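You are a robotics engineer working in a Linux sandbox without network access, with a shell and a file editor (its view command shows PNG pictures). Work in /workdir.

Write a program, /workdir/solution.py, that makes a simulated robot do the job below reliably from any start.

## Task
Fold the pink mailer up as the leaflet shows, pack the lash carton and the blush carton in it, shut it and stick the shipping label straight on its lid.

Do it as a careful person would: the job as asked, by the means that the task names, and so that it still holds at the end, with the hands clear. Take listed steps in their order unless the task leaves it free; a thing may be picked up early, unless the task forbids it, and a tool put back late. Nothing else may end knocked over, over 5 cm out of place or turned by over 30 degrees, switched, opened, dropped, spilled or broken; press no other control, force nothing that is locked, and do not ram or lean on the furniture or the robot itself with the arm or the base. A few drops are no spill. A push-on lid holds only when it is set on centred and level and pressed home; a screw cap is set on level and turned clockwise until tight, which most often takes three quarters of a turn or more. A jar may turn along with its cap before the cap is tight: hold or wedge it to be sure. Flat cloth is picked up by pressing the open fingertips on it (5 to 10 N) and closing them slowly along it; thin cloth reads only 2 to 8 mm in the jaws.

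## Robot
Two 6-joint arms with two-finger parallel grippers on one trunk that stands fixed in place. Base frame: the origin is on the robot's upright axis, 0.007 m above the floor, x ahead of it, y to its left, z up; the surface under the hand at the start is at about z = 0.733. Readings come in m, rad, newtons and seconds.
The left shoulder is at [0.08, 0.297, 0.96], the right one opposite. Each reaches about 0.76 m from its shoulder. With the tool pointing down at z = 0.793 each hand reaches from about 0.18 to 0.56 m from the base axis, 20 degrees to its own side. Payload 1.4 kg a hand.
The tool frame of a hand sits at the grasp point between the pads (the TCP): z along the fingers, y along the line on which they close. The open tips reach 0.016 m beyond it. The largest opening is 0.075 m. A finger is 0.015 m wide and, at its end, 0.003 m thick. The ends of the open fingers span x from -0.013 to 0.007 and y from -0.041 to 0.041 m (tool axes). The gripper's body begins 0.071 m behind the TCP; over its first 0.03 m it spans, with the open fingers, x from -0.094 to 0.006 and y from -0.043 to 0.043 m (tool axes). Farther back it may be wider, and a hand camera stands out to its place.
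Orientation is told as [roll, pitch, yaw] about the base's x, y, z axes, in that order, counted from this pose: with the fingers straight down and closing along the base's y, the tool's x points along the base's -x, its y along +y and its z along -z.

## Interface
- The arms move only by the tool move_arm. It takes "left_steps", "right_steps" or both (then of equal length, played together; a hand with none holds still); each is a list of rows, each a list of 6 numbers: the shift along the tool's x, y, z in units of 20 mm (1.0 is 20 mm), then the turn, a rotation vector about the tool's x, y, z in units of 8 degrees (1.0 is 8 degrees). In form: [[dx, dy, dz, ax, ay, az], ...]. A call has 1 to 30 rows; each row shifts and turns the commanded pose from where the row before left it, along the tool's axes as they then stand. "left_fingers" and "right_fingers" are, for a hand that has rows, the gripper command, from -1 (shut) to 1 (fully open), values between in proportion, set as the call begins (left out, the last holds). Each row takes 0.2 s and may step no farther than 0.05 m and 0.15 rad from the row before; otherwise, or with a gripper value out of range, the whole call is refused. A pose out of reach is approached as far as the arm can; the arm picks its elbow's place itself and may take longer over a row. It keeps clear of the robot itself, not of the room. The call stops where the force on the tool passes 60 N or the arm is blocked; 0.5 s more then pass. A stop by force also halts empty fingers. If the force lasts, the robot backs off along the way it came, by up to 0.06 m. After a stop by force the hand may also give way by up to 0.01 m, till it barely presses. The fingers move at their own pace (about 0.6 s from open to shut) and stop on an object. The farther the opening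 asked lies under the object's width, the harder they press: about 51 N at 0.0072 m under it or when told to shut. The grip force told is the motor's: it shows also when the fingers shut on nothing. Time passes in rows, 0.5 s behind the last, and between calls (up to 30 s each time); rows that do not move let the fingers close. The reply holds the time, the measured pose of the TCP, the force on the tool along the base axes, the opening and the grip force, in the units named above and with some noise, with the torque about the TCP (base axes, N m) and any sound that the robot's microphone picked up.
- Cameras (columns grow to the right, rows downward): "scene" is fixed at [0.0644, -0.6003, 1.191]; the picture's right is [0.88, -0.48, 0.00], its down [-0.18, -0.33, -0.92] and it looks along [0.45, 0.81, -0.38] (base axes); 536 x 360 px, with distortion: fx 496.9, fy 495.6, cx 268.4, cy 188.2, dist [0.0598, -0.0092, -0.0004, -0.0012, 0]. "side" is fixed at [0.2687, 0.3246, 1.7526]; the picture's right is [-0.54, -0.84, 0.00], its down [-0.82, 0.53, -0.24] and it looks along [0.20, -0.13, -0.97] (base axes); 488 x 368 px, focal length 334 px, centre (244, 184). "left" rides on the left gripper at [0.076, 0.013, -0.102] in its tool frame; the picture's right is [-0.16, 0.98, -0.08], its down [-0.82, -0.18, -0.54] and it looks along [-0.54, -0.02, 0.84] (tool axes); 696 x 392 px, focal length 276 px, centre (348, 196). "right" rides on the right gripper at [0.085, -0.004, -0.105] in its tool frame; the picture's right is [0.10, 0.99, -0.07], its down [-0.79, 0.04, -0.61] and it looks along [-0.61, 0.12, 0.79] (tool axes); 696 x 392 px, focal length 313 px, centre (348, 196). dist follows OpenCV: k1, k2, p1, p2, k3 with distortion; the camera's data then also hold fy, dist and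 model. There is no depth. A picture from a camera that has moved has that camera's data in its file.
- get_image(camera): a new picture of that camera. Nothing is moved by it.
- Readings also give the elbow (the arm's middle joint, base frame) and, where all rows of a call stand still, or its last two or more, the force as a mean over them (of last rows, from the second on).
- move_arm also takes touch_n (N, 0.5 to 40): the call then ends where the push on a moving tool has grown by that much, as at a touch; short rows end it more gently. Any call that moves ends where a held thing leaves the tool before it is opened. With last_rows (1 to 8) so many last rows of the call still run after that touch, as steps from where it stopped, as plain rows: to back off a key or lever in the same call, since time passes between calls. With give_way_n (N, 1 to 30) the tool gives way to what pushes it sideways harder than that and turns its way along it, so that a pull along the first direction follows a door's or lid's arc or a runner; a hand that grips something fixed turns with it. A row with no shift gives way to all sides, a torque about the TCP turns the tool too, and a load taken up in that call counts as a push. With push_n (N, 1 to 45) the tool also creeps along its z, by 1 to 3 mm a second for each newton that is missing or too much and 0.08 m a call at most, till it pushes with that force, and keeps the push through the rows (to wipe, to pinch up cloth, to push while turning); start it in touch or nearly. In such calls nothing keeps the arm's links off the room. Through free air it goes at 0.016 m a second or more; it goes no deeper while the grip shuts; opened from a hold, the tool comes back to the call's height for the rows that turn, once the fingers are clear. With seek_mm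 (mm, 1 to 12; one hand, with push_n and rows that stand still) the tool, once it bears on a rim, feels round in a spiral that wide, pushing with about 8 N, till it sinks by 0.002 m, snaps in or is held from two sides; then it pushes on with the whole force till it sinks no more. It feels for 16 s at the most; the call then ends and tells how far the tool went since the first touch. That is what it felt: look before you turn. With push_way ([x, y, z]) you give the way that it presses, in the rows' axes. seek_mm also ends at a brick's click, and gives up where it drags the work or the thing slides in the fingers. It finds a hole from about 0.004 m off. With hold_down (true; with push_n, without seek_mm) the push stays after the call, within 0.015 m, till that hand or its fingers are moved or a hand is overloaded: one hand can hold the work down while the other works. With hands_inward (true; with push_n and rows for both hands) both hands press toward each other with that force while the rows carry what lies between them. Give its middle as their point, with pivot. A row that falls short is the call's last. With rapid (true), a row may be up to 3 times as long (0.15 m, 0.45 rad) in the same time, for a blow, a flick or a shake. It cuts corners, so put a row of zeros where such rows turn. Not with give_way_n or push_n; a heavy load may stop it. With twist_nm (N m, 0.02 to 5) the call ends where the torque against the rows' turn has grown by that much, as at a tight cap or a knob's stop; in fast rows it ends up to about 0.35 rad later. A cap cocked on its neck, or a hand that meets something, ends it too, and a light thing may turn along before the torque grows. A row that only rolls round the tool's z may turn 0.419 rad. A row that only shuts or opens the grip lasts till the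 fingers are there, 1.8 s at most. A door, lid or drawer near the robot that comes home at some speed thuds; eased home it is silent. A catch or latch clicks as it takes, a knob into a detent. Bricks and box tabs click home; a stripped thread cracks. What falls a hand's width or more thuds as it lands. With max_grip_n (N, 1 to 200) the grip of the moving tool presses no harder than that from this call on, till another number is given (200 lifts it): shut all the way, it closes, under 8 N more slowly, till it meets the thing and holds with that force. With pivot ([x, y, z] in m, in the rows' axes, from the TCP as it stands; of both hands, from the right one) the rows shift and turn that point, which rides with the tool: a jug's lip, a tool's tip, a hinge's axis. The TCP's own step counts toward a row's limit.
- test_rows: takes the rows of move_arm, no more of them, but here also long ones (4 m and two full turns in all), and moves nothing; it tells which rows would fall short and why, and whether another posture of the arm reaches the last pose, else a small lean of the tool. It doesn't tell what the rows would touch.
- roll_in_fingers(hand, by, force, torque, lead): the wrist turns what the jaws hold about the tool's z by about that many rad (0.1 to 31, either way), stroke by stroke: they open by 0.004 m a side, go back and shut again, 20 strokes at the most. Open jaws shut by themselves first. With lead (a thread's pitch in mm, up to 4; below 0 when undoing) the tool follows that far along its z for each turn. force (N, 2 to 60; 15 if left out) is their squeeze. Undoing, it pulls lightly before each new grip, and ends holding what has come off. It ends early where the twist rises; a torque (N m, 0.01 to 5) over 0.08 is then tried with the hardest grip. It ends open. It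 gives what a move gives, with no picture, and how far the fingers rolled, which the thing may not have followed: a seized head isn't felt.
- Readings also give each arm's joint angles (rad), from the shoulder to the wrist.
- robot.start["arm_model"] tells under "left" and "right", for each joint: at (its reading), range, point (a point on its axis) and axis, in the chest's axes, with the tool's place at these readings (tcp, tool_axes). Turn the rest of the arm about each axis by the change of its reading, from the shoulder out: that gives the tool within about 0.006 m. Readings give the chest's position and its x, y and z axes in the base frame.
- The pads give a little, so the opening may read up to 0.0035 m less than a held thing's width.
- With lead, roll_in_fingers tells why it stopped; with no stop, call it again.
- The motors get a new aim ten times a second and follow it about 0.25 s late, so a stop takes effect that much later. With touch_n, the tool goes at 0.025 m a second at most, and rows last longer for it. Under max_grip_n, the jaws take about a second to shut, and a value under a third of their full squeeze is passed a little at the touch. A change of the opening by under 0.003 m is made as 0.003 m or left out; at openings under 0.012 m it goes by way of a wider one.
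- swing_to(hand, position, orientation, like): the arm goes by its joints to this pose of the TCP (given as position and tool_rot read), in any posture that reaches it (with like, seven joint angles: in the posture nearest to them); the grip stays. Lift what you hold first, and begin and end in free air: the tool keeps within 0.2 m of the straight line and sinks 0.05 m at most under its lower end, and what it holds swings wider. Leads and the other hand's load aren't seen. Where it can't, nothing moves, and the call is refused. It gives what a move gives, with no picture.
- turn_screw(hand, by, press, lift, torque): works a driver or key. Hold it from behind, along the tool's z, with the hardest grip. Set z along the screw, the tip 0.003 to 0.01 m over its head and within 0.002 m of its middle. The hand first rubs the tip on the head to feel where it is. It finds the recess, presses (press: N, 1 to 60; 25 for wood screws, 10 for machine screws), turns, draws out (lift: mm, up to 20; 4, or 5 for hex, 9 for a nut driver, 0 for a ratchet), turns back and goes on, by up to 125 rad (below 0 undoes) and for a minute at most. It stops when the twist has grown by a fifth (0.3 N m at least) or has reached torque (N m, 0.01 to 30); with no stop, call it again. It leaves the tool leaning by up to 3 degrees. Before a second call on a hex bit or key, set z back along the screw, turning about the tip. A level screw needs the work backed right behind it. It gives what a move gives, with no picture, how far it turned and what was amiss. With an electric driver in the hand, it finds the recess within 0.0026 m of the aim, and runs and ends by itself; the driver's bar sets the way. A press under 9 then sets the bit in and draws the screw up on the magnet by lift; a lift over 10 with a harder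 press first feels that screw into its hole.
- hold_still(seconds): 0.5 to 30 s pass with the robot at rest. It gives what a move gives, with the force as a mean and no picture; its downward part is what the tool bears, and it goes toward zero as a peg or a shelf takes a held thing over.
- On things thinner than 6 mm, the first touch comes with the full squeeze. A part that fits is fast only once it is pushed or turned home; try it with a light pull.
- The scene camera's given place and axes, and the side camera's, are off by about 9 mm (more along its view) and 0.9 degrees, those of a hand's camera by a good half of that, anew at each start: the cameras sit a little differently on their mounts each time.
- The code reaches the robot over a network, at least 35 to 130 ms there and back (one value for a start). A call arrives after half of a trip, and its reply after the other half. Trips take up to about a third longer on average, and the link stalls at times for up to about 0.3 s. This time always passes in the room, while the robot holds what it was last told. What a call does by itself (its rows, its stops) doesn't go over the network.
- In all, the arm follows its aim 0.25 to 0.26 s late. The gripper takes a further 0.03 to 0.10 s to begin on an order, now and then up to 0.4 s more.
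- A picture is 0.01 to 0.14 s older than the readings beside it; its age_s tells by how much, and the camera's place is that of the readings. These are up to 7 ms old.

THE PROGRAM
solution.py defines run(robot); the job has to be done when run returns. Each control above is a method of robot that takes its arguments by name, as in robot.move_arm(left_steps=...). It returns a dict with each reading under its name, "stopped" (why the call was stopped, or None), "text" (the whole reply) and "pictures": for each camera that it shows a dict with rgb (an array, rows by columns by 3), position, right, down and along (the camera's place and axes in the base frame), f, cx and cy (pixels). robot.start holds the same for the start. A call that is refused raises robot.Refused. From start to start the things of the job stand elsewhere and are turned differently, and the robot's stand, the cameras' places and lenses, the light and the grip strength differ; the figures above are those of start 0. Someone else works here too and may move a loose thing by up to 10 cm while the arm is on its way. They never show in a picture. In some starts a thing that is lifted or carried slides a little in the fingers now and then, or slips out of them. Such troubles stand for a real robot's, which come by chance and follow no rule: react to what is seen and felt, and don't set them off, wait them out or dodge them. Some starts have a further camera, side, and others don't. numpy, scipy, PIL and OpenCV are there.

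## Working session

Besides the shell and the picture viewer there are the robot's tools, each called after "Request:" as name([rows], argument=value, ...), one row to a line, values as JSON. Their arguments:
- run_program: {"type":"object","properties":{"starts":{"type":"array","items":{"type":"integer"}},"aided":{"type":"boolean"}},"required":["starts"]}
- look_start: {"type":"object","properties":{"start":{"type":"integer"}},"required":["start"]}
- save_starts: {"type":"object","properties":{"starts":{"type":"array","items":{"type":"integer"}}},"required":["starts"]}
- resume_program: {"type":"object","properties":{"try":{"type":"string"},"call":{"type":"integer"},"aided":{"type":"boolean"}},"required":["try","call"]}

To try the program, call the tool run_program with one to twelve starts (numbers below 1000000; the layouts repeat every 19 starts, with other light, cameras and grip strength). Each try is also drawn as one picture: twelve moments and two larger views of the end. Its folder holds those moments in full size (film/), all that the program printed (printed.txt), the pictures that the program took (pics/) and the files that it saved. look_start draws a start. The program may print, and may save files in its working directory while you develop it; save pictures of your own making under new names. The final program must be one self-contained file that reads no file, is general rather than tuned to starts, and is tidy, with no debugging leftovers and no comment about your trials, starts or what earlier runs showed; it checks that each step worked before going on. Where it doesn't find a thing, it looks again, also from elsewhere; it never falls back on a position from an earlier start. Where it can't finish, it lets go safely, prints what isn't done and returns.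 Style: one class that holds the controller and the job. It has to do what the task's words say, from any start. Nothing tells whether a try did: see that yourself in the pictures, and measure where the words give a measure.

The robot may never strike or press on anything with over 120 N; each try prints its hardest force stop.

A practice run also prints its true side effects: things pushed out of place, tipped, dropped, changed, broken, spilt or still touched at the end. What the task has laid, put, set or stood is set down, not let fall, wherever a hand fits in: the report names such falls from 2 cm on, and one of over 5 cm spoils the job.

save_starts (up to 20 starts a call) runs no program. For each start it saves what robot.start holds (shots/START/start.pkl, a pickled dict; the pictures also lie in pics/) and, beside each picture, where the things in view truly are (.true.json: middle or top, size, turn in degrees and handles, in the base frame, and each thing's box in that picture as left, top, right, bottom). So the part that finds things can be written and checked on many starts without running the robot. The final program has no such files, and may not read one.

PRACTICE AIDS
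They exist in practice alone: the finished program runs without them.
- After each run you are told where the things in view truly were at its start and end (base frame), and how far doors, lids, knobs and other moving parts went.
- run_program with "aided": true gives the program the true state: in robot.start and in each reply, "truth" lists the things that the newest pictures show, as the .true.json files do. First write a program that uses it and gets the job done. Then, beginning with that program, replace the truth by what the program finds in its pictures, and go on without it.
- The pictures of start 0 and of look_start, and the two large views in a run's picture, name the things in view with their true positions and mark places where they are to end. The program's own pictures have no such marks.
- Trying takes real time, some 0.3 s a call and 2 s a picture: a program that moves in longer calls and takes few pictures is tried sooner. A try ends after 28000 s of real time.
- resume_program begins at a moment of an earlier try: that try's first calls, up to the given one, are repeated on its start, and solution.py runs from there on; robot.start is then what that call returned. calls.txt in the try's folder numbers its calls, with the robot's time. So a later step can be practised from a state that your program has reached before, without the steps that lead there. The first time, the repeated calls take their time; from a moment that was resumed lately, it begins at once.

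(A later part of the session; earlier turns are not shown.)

```bash
cd /workdir
python3 - <<'E'
import re
p='src/e_fold.py'; s=open(p).read()
a=s.index("    def roll_side(self, hand):"); b=s.index("        self.move(fingers={hand: 64}, **{hand: [point(90, 12, 37, 18")
s=s[:a]+'''    def lift_side(self, hand):
        """Takes a side's strip between the jaws while the other hand lifts the mailer, and bends it up at its foot."""
        def point(outer, ridge, lift=0, pull=0, gap=0, back=0):
            frame, along = folded({"left outer": outer, "left top": ridge / 2, "left inner": ridge / 2})["left inner"], unit((1, 0.45, 0))
            return self.near(hand, (-205, -6, CARD / 2) - back * along, along, push=frame[:3, :3] @ [-pull, 0, lift], pad=(0, 0, gap / 2), on=frame)
        low = lambda x, z: self.near(hand, (x, -6, z), slant(50, 0) + [0, 0.45, 0], pad=(0, 0, 33))
        other = OTHER[hand]
        hold = self.goal[other]
        self.move(fingers={hand: 66}, speed=200, **{hand: [low(-255, 80), low(-250, 10)]}); status(self, "by", hand)
        self.move(**{other: [self.shifted(other, (0, 0, O('up', 50)))]}); status(self, "lifted", other); snap(self, "F")
        self.move(speed=100, **{hand: [low(-200, 10)]}); status(self, "at", hand)
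        self.bear_down(other, hold)
        self.move(fingers={hand: 0}, squeeze=200, **{hand: [point(10, 28, 1, 1, 50), point(16, 24, 2, 1, 20), point(22, 18, 3, 1)]}); status(self, "pinch", hand, other)
        self.move(**{hand: [point(a, r, O('lf', 3.5), O('pl', 1.5)) for a, r in ((36, 10), (55, 5), (75, 3), (92, 3), (92, 3), (92, 3))]}); status(self, "up", hand, other); snap(self, "f")
        self.move(**{hand: [point(70, 0, 1), point(50, 0)]})
        self.move(fingers={hand: 30}, **{hand: [point(50, 0, back=back) for back in (0, 0, 45)]}); status(self, "off", hand, other)

    def roll_side(self, hand):
        point = lambda *a, **k: self.on_strip(hand, *a, **k)
        self.heard = []
        outer, ridge = self.angles[f"{hand} outer"], self.angles[f"{hand} top"] + self.angles[f"{hand} inner"]
        self.move(fingers={hand: 0}, **{hand: [point(outer, ridge, 85, 40, z=-22), point(outer, ridge, 33, 46, z=-18)]}); status(self, "under", hand)
        self.move(**{hand: [point(a, 4, 33, 46 - (a - 55) * 0.75, (a - 45) / 25) for a in (62, 76, 90)]}); status(self, "up", hand); snap(self, "f")
'''+s[b:]
s=s.replace('''self.move(left=[over(95, 10, 4), over(110, 12, 3)], right=[wall(76, (0, 3, -4)), wall(72, (0, 2, -4))]); status(self, "pre", "left", "right")''',
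'''self.move(left=[over(84, 8, O('p0', 6)), over(95, 10, O('p0', 6)), over(110, 12, O('p1', 5))], right=[wall(80, (0, 4, -4)), wall(76, (0, 4, -4)), wall(72, (0, 3, -4))]); status(self, "pre", "left", "right")''')
s=s.replace('''; status(self, f"pressed {press}", hand); self.look("scene"); status(self)''','''; status(self, f"pressed {press}", hand)''')
open(p,'w').write(s)
p='dev/e10.py'; s=open(p).read()
s=s.replace("j.fold_ear('right','back'),j.fold_ear('right','front')","j.fold_ear('right','back'),relocate(j),j.fold_ear('right','front')")
s=s.replace("j.fold_ear('left','back'),j.fold_ear('left','front')","j.fold_ear('left','back'),relocate(j),j.fold_ear('left','front')")
s=s.replace("""    yield 'rside',lambda:(j.bear_down('left',j.on_lid_corner('left',86,3,12.5,1.5)),j.roll_side('right'))""","""    yield 'rlift',lambda:(j.bear_down('left',j.on_lid_corner('left',86,3,12.5,1.5)),j.lift_side('right'))
    yield 'rside',lambda:j.roll_side('right')""")
s=s.replace("""    yield 'lside',""","""    yield 'llift',lambda:j.lift_side('left')
    yield 'lside',""")
open(p,'w').write(s)
E
ls st; time ./m.sh front n=9 k=11 | ./g.sh
```

```text
ajar.pkl
back.pkl
back0.pkl
blush.pkl
carry.pkl
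clamp.pkl
crease.pkl
front.pkl
front0.pkl
hold.pkl
label.pkl
lash.pkl
lean.pkl
lears.pkl
lseat.pkl
lside.pkl
lstart.pkl
lwing.pkl
pinched.pkl
placed.pkl
poseR.pkl
rails.pkl
rears.pkl
ridges.pkl
rlid.pkl
room.pkl
rseat.pkl
rside.pkl
rstart.pkl
rwing.pkl
shut.pkl
sol.py
swap.pkl
sweep.pk
tray.pkl
tuck.pkl
wing1.pkl
wing2.pkl
[1 83.3] by l[-158 159 40] F[-0 -3 0] w72.0 box[-4 9 5] -0 tilt5 bw=20 fw=42 lbe=18 lfe=19 BENT{'l': 5} | 
[2 84.6] in l[-83 168 40] F[-1 -5 1] w72.0 box[-0 10 5] -1 tilt5 bw=23 fw=43 lbe=18 lfe=19 BENT{'l': 4} | 
[3 86.1] swung l[-92 153 92] F[-1 6 -2] w27.1 r[ 46 -66 32] F[-1 1 -0] w2.4 box[ 5 11 15] -3 tilt4 bw=37 fw=52 lbe=18 lfe=19 llw=7 | 
[4 87.2] swung l[-102 114 153] F[-0 -1 -3] w9.2 r[ 45 -59 40] F[ 2 -2 -0] w2.4 box[ 3 5 35] -2 tilt23 bw=36 fw=91 lbe=18 lfe=19 llw=13 | 
[5 88.3] swung l[-102 56 212] F[-3 5 -0] w9.1 r[ 40 -65 47] F[ 2 -4 1] w2.5 box[ -5 -13 53] 1 tilt37 bw=40 fw=111 lbe=18 lfe=18 llw=8 low=-3 l=3 | 
[6 89.4] swung l[-101 -2 235] F[-4 6 1] w9.1 r[ 42 -63 44] F[-1 2 0] w2.5 box[ -3 -19 60] 1 tilt50 bw=44 fw=123 lbe=18 lfe=14 llw=6 low=-5 l=4 | 
[7 90.3] lid l[-102  1 235] F[-2 4 0] w2.5 r[ 44 -68 41] F[ 1 -1 -0] w2.5 box[ -2 -27 58] 2 tilt53 bw=37 fw=126 lbe=18 lfe=13 llw=10 low=-5 | 
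[8 92.0] down l[-105 60 131] F[ 1 -3 6] w2.5 r[ 43 -64 29] F[ 2 -3 4] w2.5 box[-3 -6 -0] 2 bw=78 fw=84 lbe=18 lfe=13 llw=9 l=11 | 
[10 94.8] deep l[-88 90 133] F[-4 9 3] w14.1 r[ 43 -62 29] F[ 1 -2 8] w2.4 box[-1 -2 3] -0 tilt3 bw=68 fw=87 lbe=18 lfe=14 llw=4 l=5 | L.fin>tuck:3
[11 95.9] grip l[-86 87 130] F[-2 0 5] w2.6 r[ 44 -62 28] F[-0 1 2] w2.4 box[ 0 -1 0] -1 bw=73 fw=81 lbe=18 lfe=14 l=8 | L.fin>tuck:3 
[12 97.6] pre l[-86 14 127] F[-7 8 12] w2.6 r[ 45 -66 28] F[ 1 -1 7] w2.4 box[ 0 -1 0] -1 bw=109 fw=73 lbe=17 lfe=14 | 
[13 100.9] off r[198 -72 149] F[-0 -5 -1] w20.0 box[ 4 -2 0] -0 bw=108 fw=70 lbe=16 lfe=14 | 
[14 102.2] over l[-80 -39 95] F[-3 3 12] w2.6 box[ 8 -1 -0] 0 bw=136 fw=68 lbe=3 lfe=14 | 
[16 109.5] back l[-76 76 132] F[ 1 -8 -2] w2.6 box[ 8 -3 0] -2 bw=81 fw=67 lbe=13 lfe=14 | 
[20 112.7] hold l[-82 70 132] F[-2 4 12] w2.6 box[ 4 -3 -0] -1 bw=82 fw=66 lbe=13 lfe=14 l=3 BENT{'l': 2} | 
[23 114.8] by r[ 45 -106 44] F[-1 1 1] w0.0  bw=82 fw=66 lbe=13 lfe=14 l=4 | 
[24 117.1] 10 r[ 40 -22 38] F[ 4 -11 10] w0.0  bw=85 fw=138 lbe=14 | 
[25 118.0] 18 r[ 40 -21 36] F[ 4 -14 18] w0.0  bw=89 fw=139 lbe=14 l=-4 | 
[26 118.9] 26 r[ 40 -21 35] F[ 4 -17 27] w0.0  bw=91 fw=141 lbe=14 l=-8 rfe=-3 | 
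[27 124.9] held r[ 40 -23 32] F[ 1 -13 27] w0.0 box[ 0 1 -0] 0 bw=93 fw=140 lbe=14 l=-9 rfe=-4 | 
[28 127.4] off r[ 45 -79 46] F[-3 4 -0] w0.0 box[ 0 1 -0] 0 lbe=14 lfe=14 | 
[32 132.2] at r[133 82 28] F[ 3 -10 1] w0.0  lbe=14 lfe=14 l=3 | FEED:11
[33 136.5] 90 r[96 24 35] F[ 7 -1 1] w0.0 box[-0 -2 -0] -1 lbe=14 lfe=14 l=6 rbe=97 | R.fing>right_back_ear:2
[34 138.2] 140 r[71 39 32] F[ 5 -4 2] w0.0 box[-0 -2 -0] -1 lbe=14 lfe=14 l=6 rbe=152 | R.fing>right_back_ear:2 
[35 141.3] off r[124 30 47] F[-2 0 2] w0.0 box[ 0 -2 -0] -1 lbe=14 lfe=14 l=6 | R.fing>right_back_ear:0
[39 146.7] at r[135 -75 15] F[ 4 -0 2] w0.0  lbe=15 lfe=14 l=6 | 
[40 149.2] 90 r[ 95 -33 14] F[ 5 -5 2] w0.0  lbe=15 lfe=14 l=6 rfe=100 | 
[41 150.9] 140 r[ 74 -37 12] F[ 6 -1 2] w0.0  lbe=15 lfe=14 l=7 rfe=146 | 
[42 152.8] off r[128 -32 29] F[-1 4 -1] w0.0  bw=80 fw=78 lbe=15 lfe=14 l=7 rfe=81 | 
[45 158.3] upright r[ 72 -96 84] F[ 1 1 -2] w0.0  lbe=15 lfe=15 l=5 rfe=81 | 
[48 160.0] hold l[-81 63 133] F[-2 5 12] w2.6 box[ 5 -2 -0] -1 lbe=15 lfe=15 l=3 rfe=81 | 
[49 163.5] by r[228 -6 36] F[0 1 3] w66.0 box[ 5 -2 -0] -1 lbe=15 lfe=15 l=3 rfe=81 | 
[50 164.6] lifted l[-79 64 183] F[ 0 -3 -2] w2.6 box[ 4 4 33] -2 tilt16 bw=73 fw=82 lbe=15 lfe=15 rfe=81 | 
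[51 165.7] at r[185 -8 31] F[ 4 -2 2] w66.1 box[-3 4 30] -2 tilt16 bw=73 fw=82 lbe=15 lfe=15 rfe=81 | 
[52 167.4] hold l[-88 64 135] F[-4 2 13] w2.6 box[-3 1 1] -2 tilt1 lbe=15 lfe=15 rfe=81 riw=4 row=5 rwt=4 | R.fing>right_inner:2
[53 168.5] pinch r[188 -4 55] F[ 0 0 -2] w2.2 l[-87 62 133] F[-5 1 12] w2.6 box[-1 -2 -0] -1 lbe=15 lfe=15 rfe=81 riw=6 row=26 rwt=7 | R.fing>right_inner:1
[54 171.2] up r[104 -4 107] F[15 -5 -2] w2.4 l[-85 63 133] F[-6 1 11] w2.6 box[ 1 -4 1] -1 tilt1 bw=85 fw=79 lbe=15 lfe=15 l=5 riw=7 row=82 rwt=7 | L.fin>tuck:2 R.fin>tuck:11
[56 174.4] off r[190 -25 113] F[-3 3 -1] w30.0 l[-85 61 133] F[-3 1 12] w2.6 box[ 2 -5 -0] -1 bw=84 fw=79 lbe=15 lfe=15 l=4 rfe=81 row=45 | L.fin>tuck:1 R.fin>tuck:10
[59 175.7] under r[185 -11 62] F[2 1 3] w0.0  bw=84 fw=79 lbe=15 lfe=15 l=4 rfe=81 row=45 | L.fin>tuck:0
[60 177.4] up r[102 -13 103] F[ 6 -2 -1] w0.0  bw=84 fw=78 lbe=15 lfe=15 l=4 riw=3 rwt=4 | R.fin>right_inner:1 
[61 178.5] open r[123 -13 95] F[-2 2 1] w63.9  bw=84 fw=78 lbe=15 lfe=15 l=4 riw=7 rwt=8 | 
[62 179.4] 55 r[101 -13 83] F[ 7 -2 4] w63.8  bw=84 fw=78 lbe=15 lfe=15 l=4 riw=12 rwt=40 | 
[63 180.5] 105 r[ 90 -13 60] F[ 4 -2 6] w58.0  bw=84 fw=79 lbe=15 lfe=15 l=4 rfe=95 riw=33 rwt=70 | 
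[64 181.4] 48 r[ 78 -11 37] F[ 6 -2 4] w48.0  lbe=15 lfe=15 l=4 riw=56 rwt=76 | 
[65 182.1] 38 r[ 81 -10 27] F[-1 1 7] w38.2  lbe=15 lfe=15 l=3 riw=71 rwt=75 | 
[66 182.8] 29 r[85 -8 20] F[-1 -0 5] w29.5  lbe=15 lfe=15 l=3 riw=85 rwt=73 | 
[67 183.9] soft r[95 -6 19] F[ 0 -2 2] w8.4  lbe=15 lfe=15 l=3 riw=114 rwt=66 | 
   ! 68 185.4 ['heard: click, click']
[68 185.4] pressed 14 r[95 -7 8] F[ 0 -1 16] w9.1 box[ 1 0 -0] -0 lbe=15 lfe=15 l=3 | R.slider>right_top:15
[73 191.5] free r[93 -1 11] F[ 0 -0 -0] w8.7 box[-2 4 1] 0 tilt1 lbe=15 lfe=15 BENT{'l': 3} | R.slider>right_top:5 L.slider>tuck:5
[75 194.9] hold r[91 -1 10] F[ 0 -1 14] w8.7 box[-4 4 0] 0 lbe=15 lfe=15 | 
[78 197.6] at l[-144 75 26] F[-2 6 -1] w0.0 box[-0 -1 0] 0 lbe=15 lfe=15 | R.slider>right_top:11
[79 201.7] 90 l[-99 25 33] F[-6 -2 1] w0.0 box[-0 -2 1] 1 tilt1 lfe=15 | R.slider>right_top:14 L.fing>left_back_
[80 203.4] 140 l[-83 42 31] F[-5 -3 2] w0.0 box[4 4 1] -3 tilt1 lbe=110 lfe=15 | L.fing>left_back_ear:2 R.slider>right_top:19 L.tip>left_back
[81 206.5] off l[-128 32 44] F[ 1 -4 2] w0.0 box[ 1 -2 0] 0 lbe=61 lfe=16 | R.slider>right_top:17 L.fing>left_back_ear:
[85 211.9] at l[-141 -59 18] F[-3 -2 3] w0.0 box[-1 -1 0] 0 lbe=61 lfe=16 | R.slider>right_top:16 
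[86 214.2] 90 l[-99 -25 14] F[-3 -4 1] w0.0 box[-0 1 1] -1 lbe=61 | R.slider>right_top:19 
[87 215.9] 140 l[-79 -34 11] F[-5 -1 1] w0.0 box[-1 -1 0] 1 lbe=61 lfe=134 | R.slider>right_top:17 L.slider>left_wing:
[88 217.8] off l[-127 -30 30] F[ 2 3 -1] w0.0  lbe=61 lfe=74 | L.slider>left_wing:2 R.slider>right_top:16 
[92 221.6] by l[-232 -3 35] F[-1 0 2] w66.0 box[-1 -0 0] -0 lbe=60 lfe=74 | R.slider>right_top:15 
[93 222.7] lifted r[100 -5 54] F[ 0 -0 -2] w8.6 box[ 6 2 43] -0 tilt2 lbe=60 lfe=74 | R.slider>right_top:15 
[94 223.8] at l[-183 -3 33] F[-3 3 -2] w66.0 box[ 6 2 42] -0 tilt2 lbe=60 lfe=74 | 
[95 225.5] hold r[99 -4 9] F[ 1 0 14] w8.7 box[3 4 1] -1 tilt1 lbe=60 lfe=74 liw=3 low=6 lwt=4 | R.slider>right_top:14
[96 226.6] pinch l[-187 -3 57] F[ 3 -1 -3] w2.5 r[98 -4 8] F[ 2 1 14] w8.7 box[2 4 4] -1 tilt2 lbe=60 lfe=74 liw=8 low=19 lwt=9 | R.slider>righ
[97 229.3] up l[-97 -3 111] F[-6 -3 -0] w2.4 r[95 -4 8] F[ 4 2 14] w8.7 box[0 4 3] -1 tilt2 liw=-4 low=85 lwt=12 | R.slider>right_top:17 R.pad>right
[99 232.5] off l[-194 -22 112] F[ 2 3 -2] w30.0 r[95 -5 8] F[ 0 1 14] w8.6 box[0 2 1] -0 lbe=73 lfe=74 low=37 lwt=14 | R.slider>right_top:19 
[102 233.8] under l[-195 -7 57] F[-3 0 3] w0.0 box[-0 -0 1] 0 lbe=73 lfe=74 low=37 lwt=14 | R.slider>right_top:15 
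[103 235.5] up l[-104 -8 105] F[-5 -3 -0] w0.0 box[-0 -1 1] 0 tilt1 liw=3 low=78 lwt=26 | R.slider>right_top:15 L.fin>left_inne
[104 236.6] open l[-120 -9 100] F[1 3 1] w63.9 box[-1 -1 1] 0 liw=5 low=82 lwt=31 | R.slider>right_top:15 
[105 237.5] 55 l[-96 -10 88] F[-5 -2 4] w63.9 box[-1 -2 0] 1 liw=9 lwt=43 | R.slider>right_top:16 
[106 238.6] 105 l[-88 -9 60] F[-0 1 6] w58.1 box[-0 -1 0] 0 liw=11 low=86 | R.slider>right_top:17 
[107 239.5] 48 l[-80 -8 39] F[-4 -2 5] w48.0 box[-0 -1 0] 0 liw=37 | R.slider>right_top:18 L.p
[108 240.2] 38 l[-82 -6 27] F[ 0 -0 8] w38.2 box[ 0 -1 0] 0 liw=53 | R.slider>right_top:17 R.pad
[109 240.9] 29 l[-83 0 24] F[-0 -2 8] w29.4 box[2 1 0] -1 liw=63 | R.slider>right_top:18 R.pad>r
[110 242.0] soft l[-89 2 24] F[ 0 -1 3] w17.8 box[3 2 0] -2 lwt=77 | R.slider>right_top:17 R.p
[111 243.5] pressed 14 l[-88 3 15] F[ 0 -1 17] w18.7 box[ 3 2 -0] -2 liw=94 lwt=76 | R.slider>right_top
[112 244.8] pressed 22 l[-88 1 10] F[ 1 2 21] w19.8 box[ 2 1 -0] -1 lwt=79 | R.slider>right_top:
[113 246.1] pressed 30 l[-88 1 9] F[ 2 3 29] w20.4 box[ 2 1 -0] -1 lwt=80 | L.slider>left_top:25 
[117 249.3] off l[-101 -18 101] F[-1 1 -2] w40.0 box[-1 -1 0] 1 lwt=82 | L.slider>left_top:0 R.sl
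[118 251.4] off r[ 98 -24 95] F[ 1 1 -2] w40.0 box[-0 -1 0] 1 liw=86 lwt=82 | R.slider>right_top:15 
took 25 s
real	0m26.110s
user	0m25.462s
sys	0m0.247s
```

```bash
cd /workdir && python3 - <<'E'
p='src/e_fold.py'; s=open(p).read()
s=s.replace('unit((1, 0.45, 0))','unit((1, 0.6, 0))').replace('(-205, -6, CARD / 2) - back','(-205, -12, CARD / 2) - back').replace('(x, -6, z), slant(50, 0) + [0, 0.45, 0]','(x, -12, z), slant(50, 0) + [0, 0.6, 0]')
open(p,'w').write(s)
p='dev/e10.py'; s=open(p).read()
s=s.replace("(0,0.7,-1),push=(0,0,-12.5))","(0,0.7,-1),push=(0,0,-12.5),at=(O('hx',-55),2,10))")
open(p,'w').write(s)
E
./m.sh rears n=9 k=7 | grep -v seen | sed -E 's/ F\[[^]]*\]//g; s/[LR]\.(tip|pad)>[a-z_]*:[0-9]+ ?//g; s/R.slider>right_top:[0-9]+//' | tr -s ' ' | cut -c1-210 | sed -n '5,7p;17,60p' | sed -E 's/ r(be|fe|iw|ow|wt)=(8[5-9]|9[0-4])//g'
```

```text
[5 167.4] hold l[-89 64 135] w2.6 box[-4 2 1] -1 tilt1 bw=87 fw=81 lbe=15 lfe=15 rfe=81 riw=3 row=5 rwt=4 | 
[6 168.5] pinch r[185 -12 55] w2.4 l[-88 63 133] w2.6 box[-1 -0 -0] -0 bw=86 fw=81 lbe=15 lfe=15 rfe=81 riw=5 row=27 rwt=6 | 
[7 171.2] up r[ 96 -14 105] w2.4 l[-84 62 133] w2.6 box[ 2 -2 0] -1 bw=87 fw=80 lbe=15 lfe=15 rwt=3 | 
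[20 183.9] soft r[95 -6 19] w8.4 bw=86 fw=81 lbe=15 lfe=15 riw=115 rwt=66 | 
 ! 21 185.4 ['heard: click, click']
[21 185.4] pressed 14 r[95 -7 8] w9.1 bw=86 fw=83 lbe=15 lfe=15 | 
[26 191.5] free r[93 -0 11] w8.6 box[-2 4 1] 0 tilt1 bw=83 fw=83 lbe=15 lfe=15 BENT{'l': 3} | L.slider>tuck:6
[28 194.9] hold r[93 -1 10] w8.7 box[-3 2 0] 1 bw=83 fw=84 lbe=15 lfe=15 | 
[31 197.6] at l[-144 75 26] w0.0 box[ 3 -0 0] -0 bw=83 fw=84 lbe=15 lfe=15 | 
[32 201.7] 90 l[-97 26 35] w0.0 box[ 4 -2 0] 0 bw=84 fw=84 lbe=91 lfe=15 | L.fing>left_back_ear:2
[33 203.4] 140 l[-81 43 32] w0.0 box[7 3 0] -3 bw=83 fw=84 lbe=109 lfe=15 | L.fing>left_back_ear:3 
[34 206.5] off l[-128 32 44] w0.0 box[ 5 -1 0] 0 bw=84 fw=84 lbe=60 lfe=16 | L.fing>left_back_ear:2 
[38 211.9] at l[-141 -59 18] w0.0 box[ 0 -0 1] 0 tilt1 bw=84 fw=84 lbe=60 lfe=16 | 
[39 214.2] 90 l[-96 -24 16] w0.0 box[1 1 1] -1 tilt1 bw=84 fw=84 lbe=59 lfe=95 | 
[40 215.9] 140 l[-76 -34 14] w0.0 box[ 1 -0 0] 0 bw=84 fw=84 lbe=59 lfe=139 | L.slider>left_wing:
[41 217.8] off l[-127 -30 30] w0.0 box[1 0 1] 0 tilt1 bw=84 fw=84 lbe=59 lfe=77 | L.slider>left_wing:2 R.pad>right_inn
[45 221.6] by l[-232 -8 36] w66.0 box[-1 -0 1] 0 tilt1 bw=84 fw=84 lbe=59 lfe=77 | 
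[46 222.7] lifted r[94 -5 54] w8.6 box[-1 4 43] -1 tilt2 bw=84 fw=84 lbe=59 lfe=77 | 
[47 223.8] at l[-183 -7 36] w66.0 box[-0 3 43] -1 tilt2 bw=84 fw=84 lbe=59 lfe=76 | 
[48 225.5] hold r[93 -3 9] w8.7 box[-3 5 2] -1 tilt1 bw=84 fw=84 lbe=59 lfe=76 liw=4 low=7 lwt=4 | 
[49 226.6] pinch l[-187 -11 53] w2.5 r[92 -4 8] w8.8 box[-3 4 3] -1 tilt2 bw=84 fw=84 lbe=59 lfe=76 liw=8 low=21 lwt=9 | R.slider>ri
[50 229.3] up l[-98 -13 107] w2.4 r[89 -4 8] w8.7 box[-6 3 4] -1 tilt3 bw=83 fw=84 lbe=89 lfe=89 liw=-5 low=89 lwt=10 | R.pad>rig
[52 232.5] off l[-192 -31 112] w30.0 r[89 -5 8] w8.7 box[-6 2 1] -0 tilt1 bw=83 fw=84 lbe=76 lfe=77 low=42 lwt=18 | R.pad>right_in
[55 233.8] under l[-189 -7 67] w0.0 box[-0 -0 1] 0 tilt1 bw=83 fw=84 lbe=75 lfe=77 low=42 lwt=18 | 
[56 235.5] up l[-102 -9 106] w0.0 box[ 0 -0 1] -0 tilt1 bw=83 fw=83 lbe=86 lfe=86 liw=3 low=77 lwt=31 | L.tip>left_inne
[57 236.6] open l[-118 -9 101] w64.0 tilt1 bw=83 fw=83 lbe=87 lfe=87 liw=5 low=80 lwt=36 | 
[58 237.5] 55 l[-93 -10 90] w64.0 box[ 0 -1 0] 0 tilt1 bw=83 fw=83 lbe=89 lfe=89 liw=8 low=89 lwt=46 | 
[59 238.6] 105 l[-87 -10 60] w58.1 box[ 0 -1 0] 0 bw=83 fw=84 lbe=88 lfe=88 liw=12 low=83 lwt=90 | 
[60 239.5] 48 l[-80 -9 39] w48.0 box[ 0 -1 0] 0 bw=84 fw=84 lbe=89 lfe=89 liw=37 low=88 lwt=93 | L.pa
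[61 240.2] 38 l[-81 -7 27] w38.2 box[ 1 -1 0] -0 bw=84 fw=84 lbe=89 lfe=89 liw=52 low=89 lwt=94 | L.pad
[62 240.9] 29 l[-83 -2 23] w29.4 box[2 1 0] -1 bw=84 fw=84 lbe=89 lfe=89 liw=62 low=90 lwt=94 | R.pad>r
[63 242.0] soft l[-88 1 23] w18.1 box[3 2 0] -2 bw=84 fw=84 lbe=89 lfe=89 liw=91 low=89 lwt=77 | R.pa
[64 243.5] pressed 14 l[-88 2 14] w19.1 box[ 3 2 -0] -2 bw=84 fw=84 lbe=89 lfe=89 liw=92 low=89 lwt=77 | R.slider>right_top
[65 244.8] pressed 22 l[-87 1 10] w20.1 box[3 2 0] -1 bw=84 fw=84 lbe=89 lfe=89 liw=90 low=88 lwt=80 | 
[66 246.1] pressed 30 l[-87 0 9] w20.7 box[ 3 2 -0] -1 bw=84 fw=84 lbe=89 lfe=89 liw=88 low=88 lwt=81 | L.slider>left_top:25 R
[70 249.3] off l[-101 -19 101] w40.0 box[-1 -1 0] 1 bw=84 fw=84 lbe=89 lfe=89 liw=86 low=88 lwt=82 | R.p
[71 251.4] off r[ 97 -23 95] w40.0 box[-1 -0 0] 1 bw=83 fw=84 lbe=89 lfe=89 liw=85 low=88 lwt=82 | 
took 14 s
```

```bash
cd /workdir && python3 - <<'E'
p='dev/e10.py'; s=open(p).read()
s=s.replace("def steps(j):\n","""def until(j,action,done,tries=3):
    for i in range(tries):
        action(); relocate(j)
        if done(): return
        dprint('RETRY')
    raise RuntimeError('step failed')
def steps(j):
    A=j.angles
    ears=lambda h:[until(j,lambda:j.fold_ear(h,w),lambda:A[f'{h} {w} ear']>50) for w in('back','front')]
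""")
s=s.replace("j.fold_ear('right','back'),relocate(j),j.fold_ear('right','front')","ears('right')").replace("(j.fold_ear('left','back'),relocate(j),j.fold_ear('left','front'))","ears('left')")
s=s.replace("""        f(); t in ('front',) or relocate(j); keep(j,t)""","")
open(p,'w').write(s)
p='dev/chain.py'; s=open(p).read()
s=s.replace("f(); t in ('front',) or relocate(j); keep(j,t)","""f(); t in ('front','lears') or relocate(j); keep(j,t); A=j.angles
        if not dict(back=A['back']>70,rlift=A['right outer']>28,llift=A['left outer']>28,rside=A['right inner']>80,lside=A['left inner']>80,shut=A['lid']>80).get(t,1): return dprint('FAILED',t)""")
open(p,'w').write(s)
E
./b.sh 99; cat s.sh; python3 t34.py
```

```text
#!/bin/bash
# summary of the last real run
./last.sh | grep -E "^##|seen|!|Error|==|\{'flat|carton |$1" | tr -s ' ' | cut -c1-${W:-170} | sed -z 's/\n== state/ ==/g'
0 mailer (448  125 dir  -26) label ( 472 -224  -63) lash ( 499  513  -24) blush ( 406  391  -83) []
1 mailer (480  -71 dir -172) label ( 455 -429  -96) lash ( 362  160  -79) blush ( 524  339   86) []
2 mailer (403   31 dir  -55) label ( 435 -270 -135) lash ( 534  415  149) blush ( 425  345  123) []
3 mailer (447   91 dir   29) label ( 482 -341  -98) lash ( 367  349  -21) blush ( 655  348   36) []
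4 mailer (383   61 dir   29) label ( 520 -219 -123) lash ( 612  335 -119) blush ( 444  355 -107) []
5 mailer (424   62 dir -136) label ( 467 -303  -67) lash ( 475  383    7) blush ( 636  342 -109) []
6 mailer (543  -74 dir  175) label ( 279 -461 -108) lash ( 442  169  150) blush ( 713  104 -174) []
7 mailer (438   67 dir  -30) label ( 464 -270  -65) lash ( 371  334   91) blush ( 466  375 -131) []
8 mailer (439   29 dir   23) label ( 562 -421  -58) lash ( 352  321   -5) blush ( 463  280   39) []
9 mailer (439   37 dir    0) label ( 562 -211 -124) lash ( 579  375  176) blush ( 628  262 -131) []
10 mailer (301  164 dir  -18) label ( 512 -244  -78) lash ( 575  371   18) blush ( 356  461 -146) []
11 mailer (342  224 dir  -13) label ( 499 -273  -63) lash ( 593  473   39) blush ( 294  443   48) []
12 mailer (431  -52 dir  -14) label ( 515 -459 -136) lash ( 590  329 -130) blush ( 572  235   -6) []
13 mailer (391  144 dir  -37) label ( 560 -177  -73) lash ( 451  528  107) blush ( 397  434  -50) []
14 mailer (401   72 dir   13) label ( 524 -240  -49) lash ( 481  360 -154) blush ( 652  398  136) []
15 mailer (354   31 dir    1) label ( 498 -210  -74) lash ( 266  363  163) blush ( 383  398  -34) []
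16 mailer (403   27 dir   18) label ( 575 -238  -74) lash ( 348  333   87) blush ( 651  378  -75) []
17 mailer (446   31 dir  -38) label ( 576 -304 -112) lash ( 711  212  154) blush ( 557  375 -151) []
18 mailer (401 -124 dir   -9) label ( 446 -536  -91) lash ( 479  153   37) blush ( 557  270  -18) []
```

Request:
run_program(starts=[107,21], aided=true)

```text
start 107: the program ran to its end; ended at 93 s after 80 calls; force stops 0; side effects: order box is still touched; picture: runs/089_start107/film.png
truly, at the start (base frame, m): pink mailer middle [0.431, -0.052, 0.739], turned -104.0 degrees; lash carton middle [0.59, 0.329, 0.746], turned -130.0 degrees; pink mailer inside top [0.435, -0.053, 0.741], turned -104.0 degrees; blush carton middle [0.572, 0.235, 0.747], turned -6.0 degrees; shipping label middle [0.515, -0.459, 0.813], turned -136.0 degrees; pink mailer right outer wall middle [0.4, -0.178, 0.739], turned to -0.0 degrees (shut 90.0, open 0.0); pink mailer right front ear middle [0.318, -0.147, 0.739], turned to -0.0 degrees (shut 90.0, open 0.0); pink mailer right wall top middle [0.391, -0.212, 0.739], turned to 0.0 degrees (shut 90.0, open 0.0); pink mailer right inner wall middle [0.383, -0.245, 0.739], turned to 0.0 degrees (shut 90.0, open 0.0); pink mailer right back ear middle [0.486, -0.19, 0.739], turned to 0.0 degrees (shut 90.0, open 0.0); pink mailer front wall middle [0.346, -0.031, 0.739], turned to 0.0 degrees (shut 90.0, open 0.0); pink mailer back wall middle [0.517, -0.074, 0.739], turned to -0.0 degrees (shut 90.0, open 0.0); pink mailer right lid wing middle [0.574, -0.202, 0.739], turned to 0.0 degrees (shut 90.0, open 0.0); pink mailer left front ear middle [0.377, 0.085, 0.739], turned to -0.0 degrees (shut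 90.0, open 0.0); pink mailer lid middle [0.601, -0.095, 0.739], turned to -0.0 degrees (shut 90.0, open 0.0); pink mailer left outer wall middle [0.463, 0.074, 0.739], turned to -0.0 degrees (shut 90.0, open 0.0)
truly, at the end (base frame, m): pink mailer middle [0.417, -0.012, 0.739], turned -80.0 degrees; lash carton middle [0.59, 0.329, 0.746], turned -130.0 degrees; pink mailer inside top [0.421, -0.011, 0.741], turned -80.0 degrees; blush carton middle [0.497, 0.419, 0.747], turned 15.0 degrees; shipping label middle [0.515, -0.459, 0.813], turned -136.0 degrees; pink mailer left back ear middle [0.482, 0.115, 0.757], turned to 45.0 degrees (shut 90.0, open 0.0); pink mailer back wall middle [0.504, 0.004, 0.739], turned to -0.0 degrees (shut 90.0, open 0.0); pink mailer left wall top middle [0.387, 0.15, 0.739], turned to -0.0 degrees (shut 90.0, open 0.0); pink mailer left outer wall middle [0.393, 0.116, 0.739], turned to 0.0 degrees (shut 90.0, open 0.0); pink mailer left inner wall middle [0.381, 0.184, 0.739], turned to 0.1 degrees (shut 90.0, open 0.0); pink mailer left lid wing middle [0.569, 0.128, 0.739], turned to 0.0 degrees (shut 90.0, open 0.0); pink mailer front wall middle [0.331, -0.028, 0.739], turned to 0.0 degrees (shut 90.0, open 0.0); pink mailer right outer wall middle [0.441, -0.14, 0.739], turned to 0.0 degrees (shut 90.0, open 0.0); pink mailer right back ear middle [0.524, -0.114, 0.739], turned to 0.0 degrees (shut 90.0, open 0.0); pink mailer lid middle [0.588, 0.02, 0.739], turned to 0.0 degrees (shut 90.0, open 0.0); pink mailer right wall top middle [0.447, -0.174, 0.739], turned to 0.2 degrees (shut 90.0, open 0.0)
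truly, parts that move: pink mailer right outer wall turns from 90 (shut) to 0 (open) degrees: -0 at the start, -0 to -0 on the way, 0 at the end; pink mailer right front ear turns from 90 (shut) to 0 (open) degrees: -0 at the start, -0 to 0.3 on the way, 0.1 at the end; pink mailer right wall top turns from 90 (shut) to 0 (open) degrees: 0 at the start, 0 to 0.2 on the way, 0.2 at the end; pink mailer right inner wall turns from 90 (shut) to 0 (open) degrees: 0 at the start, 0 to 0 on the way, 0 at the end; pink mailer right back ear turns from 90 (shut) to 0 (open) degrees: 0 at the start, 0 to 0 on the way, 0 at the end; pink mailer front wall turns from 90 (shut) to 0 (open) degrees: 0 at the start, 0 to 0 on the way, 0 at the end; pink mailer back wall turns from 90 (shut) to 0 (open) degrees: -0 at the start, -0 to -0 on the way, -0 at the end; pink mailer right lid wing turns from 90 (shut) to 0 (open) degrees: 0 at the start, 0 to 0 on the way, 0 at the end

start 21: the program ran to its end; ended at 194 s after 162 calls; force stops 0; side effects: order box lid is still touched; order box left dust is still touched; picture: runs/089_start21/film.png
truly, at the start (base frame, m): pink mailer middle [0.403, 0.031, 0.736], turned -145.0 degrees; lash carton middle [0.534, 0.415, 0.743], turned 149.0 degrees; pink mailer inside top [0.405, 0.028, 0.737], turned -145.0 degrees; blush carton middle [0.425, 0.345, 0.744], turned 123.0 degrees; shipping label middle [0.435, -0.27, 0.81], turned -135.0 degrees; pink mailer right outer wall middle [0.296, -0.044, 0.736], turned to -0.0 degrees (shut 90.0, open 0.0); pink mailer right back ear middle [0.355, -0.109, 0.736], turned to 0.0 degrees (shut 90.0, open 0.0); pink mailer right wall top middle [0.268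, -0.064, 0.736], turned to 0.0 degrees (shut 90.0, open 0.0); pink mailer right inner wall middle [0.24, -0.084, 0.736], turned to 0.0 degrees (shut 90.0, open 0.0); pink mailer right front ear middle [0.255, 0.033, 0.736], turned to -0.0 degrees (shut 90.0, open 0.0); pink mailer right lid wing middle [0.413, -0.176, 0.736], turned to 0.0 degrees (shut 90.0, open 0.0); pink mailer back wall middle [0.454, -0.041, 0.736], turned to -0.0 degrees (shut 90.0, open 0.0); pink mailer lid middle [0.503, -0.112, 0.736], turned to -0.0 degrees (shut 90.0, open 0.0); pink mailer front wall middle [0.352, 0.103, 0.736], turned to 0.0 degrees (shut 90.0, open 0.0); pink mailer left front ear middle [0.451, 0.171, 0.736], turned to -0.0 degrees (shut 90.0, open 0.0); label feeder middle [0.463, -0.299, 0.772], turned -135.0 degrees
truly, at the end (base frame, m): pink mailer middle [0.402, 0.138, 0.736], turned -95.0 degrees; lash carton middle [0.534, 0.415, 0.743], turned 149.0 degrees; pink mailer inside top [0.406, 0.138, 0.738], turned -95.0 degrees; blush carton middle [0.418, 0.496, 0.744], turned 119.0 degrees; shipping label middle [0.435, -0.27, 0.81], turned -135.0 degrees; pink mailer left lid wing middle [0.498, 0.24, 0.846], turned to 4.3 degrees (shut 90.0, open 0.0); pink mailer right front ear middle [0.321, 0.031, 0.767], turned to -41.5 degrees (shut 90.0, open 0.0); pink mailer lid middle [0.489, 0.13, 0.846], turned to 27.8 degrees (shut 90.0, open 0.0); pink mailer left back ear middle [0.477, 0.25, 0.766], turned to 16.7 degrees (shut 90.0, open 0.0); pink mailer tuck flap middle [0.491, 0.13, 0.929], turned to 0.0 degrees (shut 90.0, open 0.0); pink mailer right wall top middle [0.386, -0.026, 0.736], turned to 0.6 degrees (shut 90.0, open 0.0); pink mailer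 right outer wall middle [0.39, 0.008, 0.736], turned to 0.0 degrees (shut 90.0, open 0.0); pink mailer right inner wall middle [0.383, -0.06, 0.736], turned to 0.1 degrees (shut 90.0, open 0.0); pink mailer back wall middle [0.473, 0.131, 0.764], turned to 60.9 degrees (shut 90.0, open 0.0); pink mailer left outer wall middle [0.414, 0.267, 0.736], turned to 0.2 degrees (shut 90.0, open 0.0); pink mailer front wall middle [0.348, 0.143, 0.767], turned to 94.7 degrees (shut 90.0, open 0.0)
truly, parts that move: pink mailer right outer wall turns from 90 (shut) to 0 (open) degrees: -0 at the start, -0.1 to 1.6 on the way, 0 at the end; pink mailer right back ear turns from 90 (shut) to 0 (open) degrees: 0 at the start, -1.4 to 161.6 on the way, 83.8 at the end; pink mailer right wall top turns from 90 (shut) to 0 (open) degrees: 0 at the start, 0 to 0.6 on the way, 0.6 at the end; pink mailer right inner wall turns from 90 (shut) to 0 (open) degrees: 0 at the start, 0 to 0.1 on the way, 0.1 at the end; pink mailer right front ear turns from 90 (shut) to 0 (open) degrees: -0 at the start, -77.2 to -0 on the way, -41.5 at the end; pink mailer right lid wing turns from 90 (shut) to 0 (open) degrees: 0 at the start, 0 to 2.6 on the way, 1.1 at the end; pink mailer back wall turns from 90 (shut) to 0 (open) degrees: -0 at the start, -0 to 117.3 on the way, 60.9 at the end; pink mailer lid turns from 90 (shut) to 0 (open) degrees: -0 at the start, -0.8 to 27.8 on the way, 27.8 at the end
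```

```bash
cd /workdir; ls runs | tail -3; sed -n '/placed/,$p' runs/089_start107/out.txt | tr -s ' ' | cut -c1-260; echo; sed -n '/state .* front/,$p' runs/089_start21/out.txt | tr -s ' ' | cut -c1-220
```

```text
088_start19
089_start107
089_start21
== state 66 placed
[68 69.8] hold r[ 2 26 7] F[ 1 -2 30] w0.0 box[ 0 -0 0] -0 
[70 74.7] V False l[-116 75 42] F[-5 -7 1] w0.0 box[ 0 -0 0] -0 lbe=23
[73 80.3] V False l[-109 80 36] F[-5 -3 2] w0.0 box[ 0 -0 0] -0 lbe=86
[76 85.9] V False l[-108 79 35] F[-7 -5 1] w0.0 box[ 0 -0 0] -0 lbe=87
[79 91.5] V False l[-109 78 35] F[-7 -8 -0] w0.0 box[ 0 -0 0] -0 lbe=87
take_ear:1050 <bend_back_wall:1061 <front:1557 <experiment:1597 RuntimeError('no ear')

== state 111 front
[112 125.1] by l[-156 161 38] F[ 1 -8 2] w72.2 box[1 3 1] -1 tilt1 fw=48 lbe=23 lfe=22 BENT{'l': 5}
[113 126.5] in l[-76 166 40] F[-1 7 -1] w72.2 box[1 3 1] -1 tilt1 bw=22 fw=48 lbe=23 BENT{'l': 4}
[114 128.1] swung l[-89 153 92] F[-1 7 -4] w26.6 r[ 42 -65 31] F[ 1 -1 -3] w2.3 box[-1 8 15] -1 tilt4 bw=35 fw=52 lbe=23 llw=8
[115 129.8] swung l[-97 116 153] F[-1 3 -2] w9.9 r[ 40 -56 40] F[-1 -0 1] w2.3 box[-4 4 36] -1 tilt22 bw=35 fw=89 lbe=23 llw=14
[116 130.9] swung l[-99 57 211] F[-2 5 -1] w9.9 r[ 41 -55 47] F[ 1 -2 -3] w2.3 box[-4 -8 57] 0 tilt41 bw=37 fw=114 lbe=23 llw=11
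[117 132.1] swung l[-98 2 233] F[-0 -1 -2] w9.9 r[ 41 -56 46] F[-0 0 -0] w2.3 box[ -4 -14 64] 0 tilt52 bw=44 fw=123 lbe=23 llw=9 l=3
[118 133.1] lid l[-100 6 234] F[-0 3 1] w2.3 r[ 42 -59 44] F[-1 0 -0] w2.3 box[ -5 -20 62] 1 tilt53 bw=40 fw=125 lbe=23 llw=10
[119 134.9] down l[-99 63 126] F[-0 -2 5] w1.9 r[ 48 -61 30] F[ 4 -2 4] w2.3 box[ 1 -5 2] 2 tilt1 bw=78 fw=85 lbe=23 llw=9 l=11
[121 137.8] deep l[-90 91 129] F[-4 4 2] w14.1 r[ 45 -59 29] F[ 1 -1 7] w2.3 box[-0 -2 0] 0 bw=70 fw=85 lbe=23 llw=7 l=5
[122 139.0] grip l[-87 89 131] F[-2 2 5] w2.3 r[ 44 -61 28] F[-0 0 1] w2.3 box[ 1 -0 0] -1 bw=72 fw=81 lbe=23 l=9
[123 140.8] pre l[-89 25 130] F[-9 2 14] w2.3 r[ 45 -63 27] F[ 1 -1 7] w2.3 box[ 1 -0 0] -1 bw=98 fw=73 lbe=22 lfe=16 l=14
[124 144.2] off r[202 -69 149] F[ 1 -1 0] w20.1 box[ 2 -0 0] -1 bw=98 fw=66 lbe=22 lfe=16 l=14
[125 145.6] over l[-81 -23 111] F[-1 2 7] w2.3 box[4 1 4] -1 tilt2 bw=115 fw=66 lbe=22 lfe=16 llw=3 low=-9 lwt=6 l=27
[127 153.5] back l[-75 77 132] F[ 0 -8 -1] w2.3 box[ 13 -10 1] -1 bw=71 lbe=17 l=11
[132 153.5] seen box[ 13 -10 0] -1 bw=71 lbe=17 l=12
== state 132 back
[134 157.2] hold l[-81 77 131] F[ 0 -4 10] w2.3 box[ 7 -10 0] -1 bw=67 lbe=17 lfe=16 l=21 BENT{'l': 6}
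[139 157.2] seen box[ 7 -10 0] -1 bw=67 lbe=17 lfe=16 l=21
== state 139 poseR
[140 159.9] by r[ 43 -103 44] F[ 1 -1 1] w0.0 box[0 0 0] -4 bw=66 fw=66 lbe=17 l=21
[141 162.3] 10 r[ 52 -32 46] F[ 4 -11 14] w0.0 box[1 5 4] -2 tilt2 bw=62 fw=123 lbe=17 l=28
[142 163.3] 18 r[ 50 -22 36] F[-2 -7 18] w0.0 box[1 5 0] -2 bw=66 fw=141 lbe=17 l=22 rfe=-7
[143 164.3] 26 r[ 49 -19 34] F[ 0 -12 26] w0.0 box[1 5 0] -2 bw=66 fw=147 lbe=17 l=22 rfe=-20
[144 170.8] held r[ 49 -13 23] F[-2 -9 20] w0.0 box[1 5 0] -2 bw=66 fw=162 lbe=17 l=22 rfe=-77
[145 173.4] off r[ 46 -77 44] F[-4 3 -1] w0.0 box[1 5 0] -2 bw=63 fw=95 lbe=17 l=25 rfe=-42
[151 174.6] seen box[1 5 0] -2 bw=63 fw=95 lbe=17 l=25 rfe=-42
== state 151 crease
[152 179.1] at r[137 93 15] F[ 0 -1 0] w0.0 box[-0 0 0] 0 bw=63 lbe=17 l=25
[153 183.5] 90 r[92 22 34] F[-1 3 -1] w0.0 box[ -7 -12 0] -7 bw=62 lbe=17 llw=4 l=27 rbe=97 rfe=-42
[154 185.3] 140 r[74 39 28] F[ 2 -2 -0] w0.0 box[ -7 -12 0] -6 bw=61 fw=95 lbe=17 llw=4 l=28 rbe=162 rfe=-42
[155 188.5] off r[128 33 46] F[-1 2 -2] w0.0 box[ -7 -11 0] -6 bw=61 lbe=17 llw=4 l=28 rbe=84 rfe=-42
[161 189.7] seen box[ -7 -11 0] -6 bw=61 lbe=17 llw=4 l=28 rbe=84 rfe=-42
 ! 162 194.3 ["right hand out of reach, approached as far as the arm can: row 18 (row 18: the arm would meet the robot's body; short by 0.016 m and 0.0 rad)"]
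send:513 <move:487 <fold_ear:1133 <<lambda>:1551 <until:1545 <<lambda>:1551 <<lambda>:1563 <experiment:1597 RuntimeError('a move fell short (out of reach)')
```

```bash
cd /workdir && cat > t50.py <<'E'
import sys; from lib import *
run=sys.argv[1]; L=pickle.load(open(run+'/log.pkl','rb')); j,V,L=replay(run); h=sys.argv[2]
for name,k,r,st in L:
    if r.get('n') in map(int,sys.argv[3:]) and st:
        j.reading=r; j.__dict__.update(pickle.loads(st)); R=j.box[:3,:3].T
        q=j.read_joints(h); a=arm_joints(h,j.aim[h])[0]
        print(r['n'],'q',q/DEG,'tau',np.round((a-q)*STIFFNESS/100),'F',R@j.force(h),'T',R@np.array(r[h+'_torque'])*1e3,'ff',R@j.goal[h][1][0],'lag',R@(j.goal[h][0]-j.tip(h))[:3,3],R@to_rotvec(j.goal[h][0][:3,:3]@j.tip(h)[:3,:3].T)/DEG)
E
python3 t50.py runs/089_start21 left 119 121 122 123 124 125 126 127;  python3 t50.py runs/088_start19 left 121 122 123 124 125 126
```

```text
119 q [  3.   31.8  11.2 -56.4 -58.3 -69.2] tau [-1. 22.  6.  9.  4. -1.] F [-0.1 -2.5  5.2] T [-63.4 212.1   0. ] ff [-0. -2. -4.] lag [ 1.6 -2.4  2.9] [-0.3 -0.5 -0.3]
121 q [ -3.1  50.9 -30.3 -16.3 -45.3 -80.1] tau [-23.  -4.  11.   4.  -1.   1.] F [-4.5  4.3  1.6] T [ -24.1 -129.3   10. ] ff [-0. -1.  0.] lag [ 18.1 -11.4   4.3] [-1.3 -0.8 -1.3]
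122 q [ -3.5  51.1 -30.7 -15.6 -44.4 -80.3] tau [-14.  26.  22.   2.   8.  -1.] F [-1.9  1.6  5.2] T [ -61.  -668.4  140. ] ff [-0. -1. -7.] lag [12.9 -8.8  5.6] [-1.1 -1.3 -0.7]
123 q [ -5.8  12.3  36.1 -76.1 -40.7 -76.9] tau [-29.  48.  46.  35.   5.   3.] F [-8.5  1.9 13.5] T [ 196.7 -746.5 -310. ] ff [ -0.  -5. -12.] lag [ 14.6 -14.9   0.4] [-2.2 -0.4 -2.4]
124 q [ -6.   12.2  36.2 -76.6 -40.5 -76.8] tau [-21.  45.  32.  29.   7.   1.] F [-5.7 -1.1 11.9] T [  64.6 -492.3 -160. ] ff [ -0.   -1.5 -12. ] lag [ 13.  -14.9   0.2] [-2.3 -0.4 -2.3]
125 q [ -11.8    9.8   74.8 -141.3  -32.2  -77.2] tau [-8. 29. 24. 50.  1.  4.] F [-1.1  1.5  6.8] T [259.2 -28.2  70. ] ff [ -0.   -0.5 -11. ] lag [  7.1 -19.3 -14.8] [-5.9 -0.5 -2.1]
126 q [ -11.9    9.7   75.  -141.   -32.2  -77.1] tau [-7. 30. 21. 48.  1.  4.] F [-2.6 -0.3  7.5] T [ 391.3 -282.4 -140. ] ff [ -0.   -0.5 -11. ] lag [  7.2 -16.7 -12.4] [-5.3 -0.5 -2.1]
127 q [ -4.8  46.9 -23.9 -20.  -44.8 -79.7] tau [ 5.  4. -2.  1. -1. -1.] F [ 0.1 -8.  -1.2] T [ 81.2  37.5 -10. ] ff [ 0.  0. -1.] lag [ 0.9 -1.3  5.2] [-0.2 -1.2  0.4]
121 q [  2.1  52.7 -31.4 -13.2 -43.3 -89.6] tau [-9. 13.  9.  6.  8. -1.] F [-2.8  9.4  3.6] T [-179.  -642.6  160. ] ff [-0. -1. -7.] lag [10.8 -4.6 15.6] [-0.5 -1.3 -0.5]
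122 q [  2.   13.2  36.3 -73.  -43.3 -89.1] tau [-16.  27.  29.  36.   8.   3.] F [-5.2  3.8  7. ] T [  60.7 -653.4 -160. ] ff [ -0.  -3. -12.] lag [10.9 -9.  10. ] [-2.3 -0.8 -1.3]
123 q [  2.   13.3  36.2 -72.7 -43.3 -89.2] tau [-14.  25.  25.  31.   9.   2.] F [-2.   1.   6.3] T [ 169.6 -458.1 -130. ] ff [ -0.   -1.5 -12. ] lag [11.  -8.1 10.4] [-2.  -0.8 -1.3]
124 q [   0.7    8.    75.9 -131.6  -41.9  -88.8] tau [-5. 12. 20. 28.  4.  4.] F [-1.1  2.   5.7] T [ 104.1 -134.8   40. ] ff [ -0.   -0.5 -11. ] lag [7.3 2.4 7.5] [ 0.  -1.1 -1.3]
125 q [   0.8    8.1   76.1 -132.   -41.8  -88.9] tau [-6. 11. 17. 30.  4.  4.] F [-1.2  1.4  4.1] T [266.6 -82.    0. ] ff [ -0.   -0.5 -11. ] lag [7.8 2.7 7.7] [-0.2 -1.2 -1.4]
126 q [  1.3  47.8 -25.3 -16.4 -44.  -89.5] tau [ 4. -0. -0.  1. -1. -0.] F [ 0.9 -8.3 -1.4] T [-18.6  30.9 -10. ] ff [ 0.  0. -1.] lag [2.4 0.2 5.8] [-0.2 -1.   0.4]
```

```bash
cd /workdir && cat > t51.py <<'E'
import sys,glob; from lib import *
import matplotlib; matplotlib.use('Agg'); import matplotlib.pyplot as plt
fig,ax=plt.subplots(2,3,figsize=(12,7))
for run in sys.argv[1:]:
    L=pickle.load(open(run+'/log.pkl','rb')); j=MailerJob.__new__(MailerJob); D=[]
    for name,k,r,st in L:
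        if name=='move_arm' and st and not r['stopped'] and max(len(k.get(h+'_steps',[])) for h in SIDE)<30:
            j.reading=r; j.__dict__.update(pickle.loads(st))
            for h in SIDE:
                q=j.read_joints(h); a=arm_joints(h,j.aim[h])[0]; f=arm_frames(h,q)
                D.append(np.r_[(a-q)/DEG,-joint_torques(f,f[6][:3,3],j.force(h),np.array(r[h+'_torque'])*1e3)/1e3])
    D=np.array(D); D=D[np.abs(D[:,:6]).max(1)<15]
    for i in range(6): ax.flat[i].plot(D[:,i],D[:,6+i],'.',ms=3); ax.flat[i].grid(True)
    print(run,[round(np.polyfit(D[:,i]*DEG,D[:,6+i],1)[0],1) for i in range(6)])
plt.tight_layout(); plt.savefig('v/k.png',dpi=80)
E
python3 t51.py runs/088_start19 runs/088_start107 runs/089_start21 runs/087_start19
```

```text
Traceback (most recent call last):
  File "/workdir/t51.py", line 2, in <module>
    import matplotlib; matplotlib.use('Agg'); import matplotlib.pyplot as plt
    ^^^^^^^^^^^^^^^^^
ModuleNotFoundError: No module named 'matplotlib'
```

View /workdir/v/k.png

```text
The path /workdir/v/k.png does not exist. Please provide a valid path.
```

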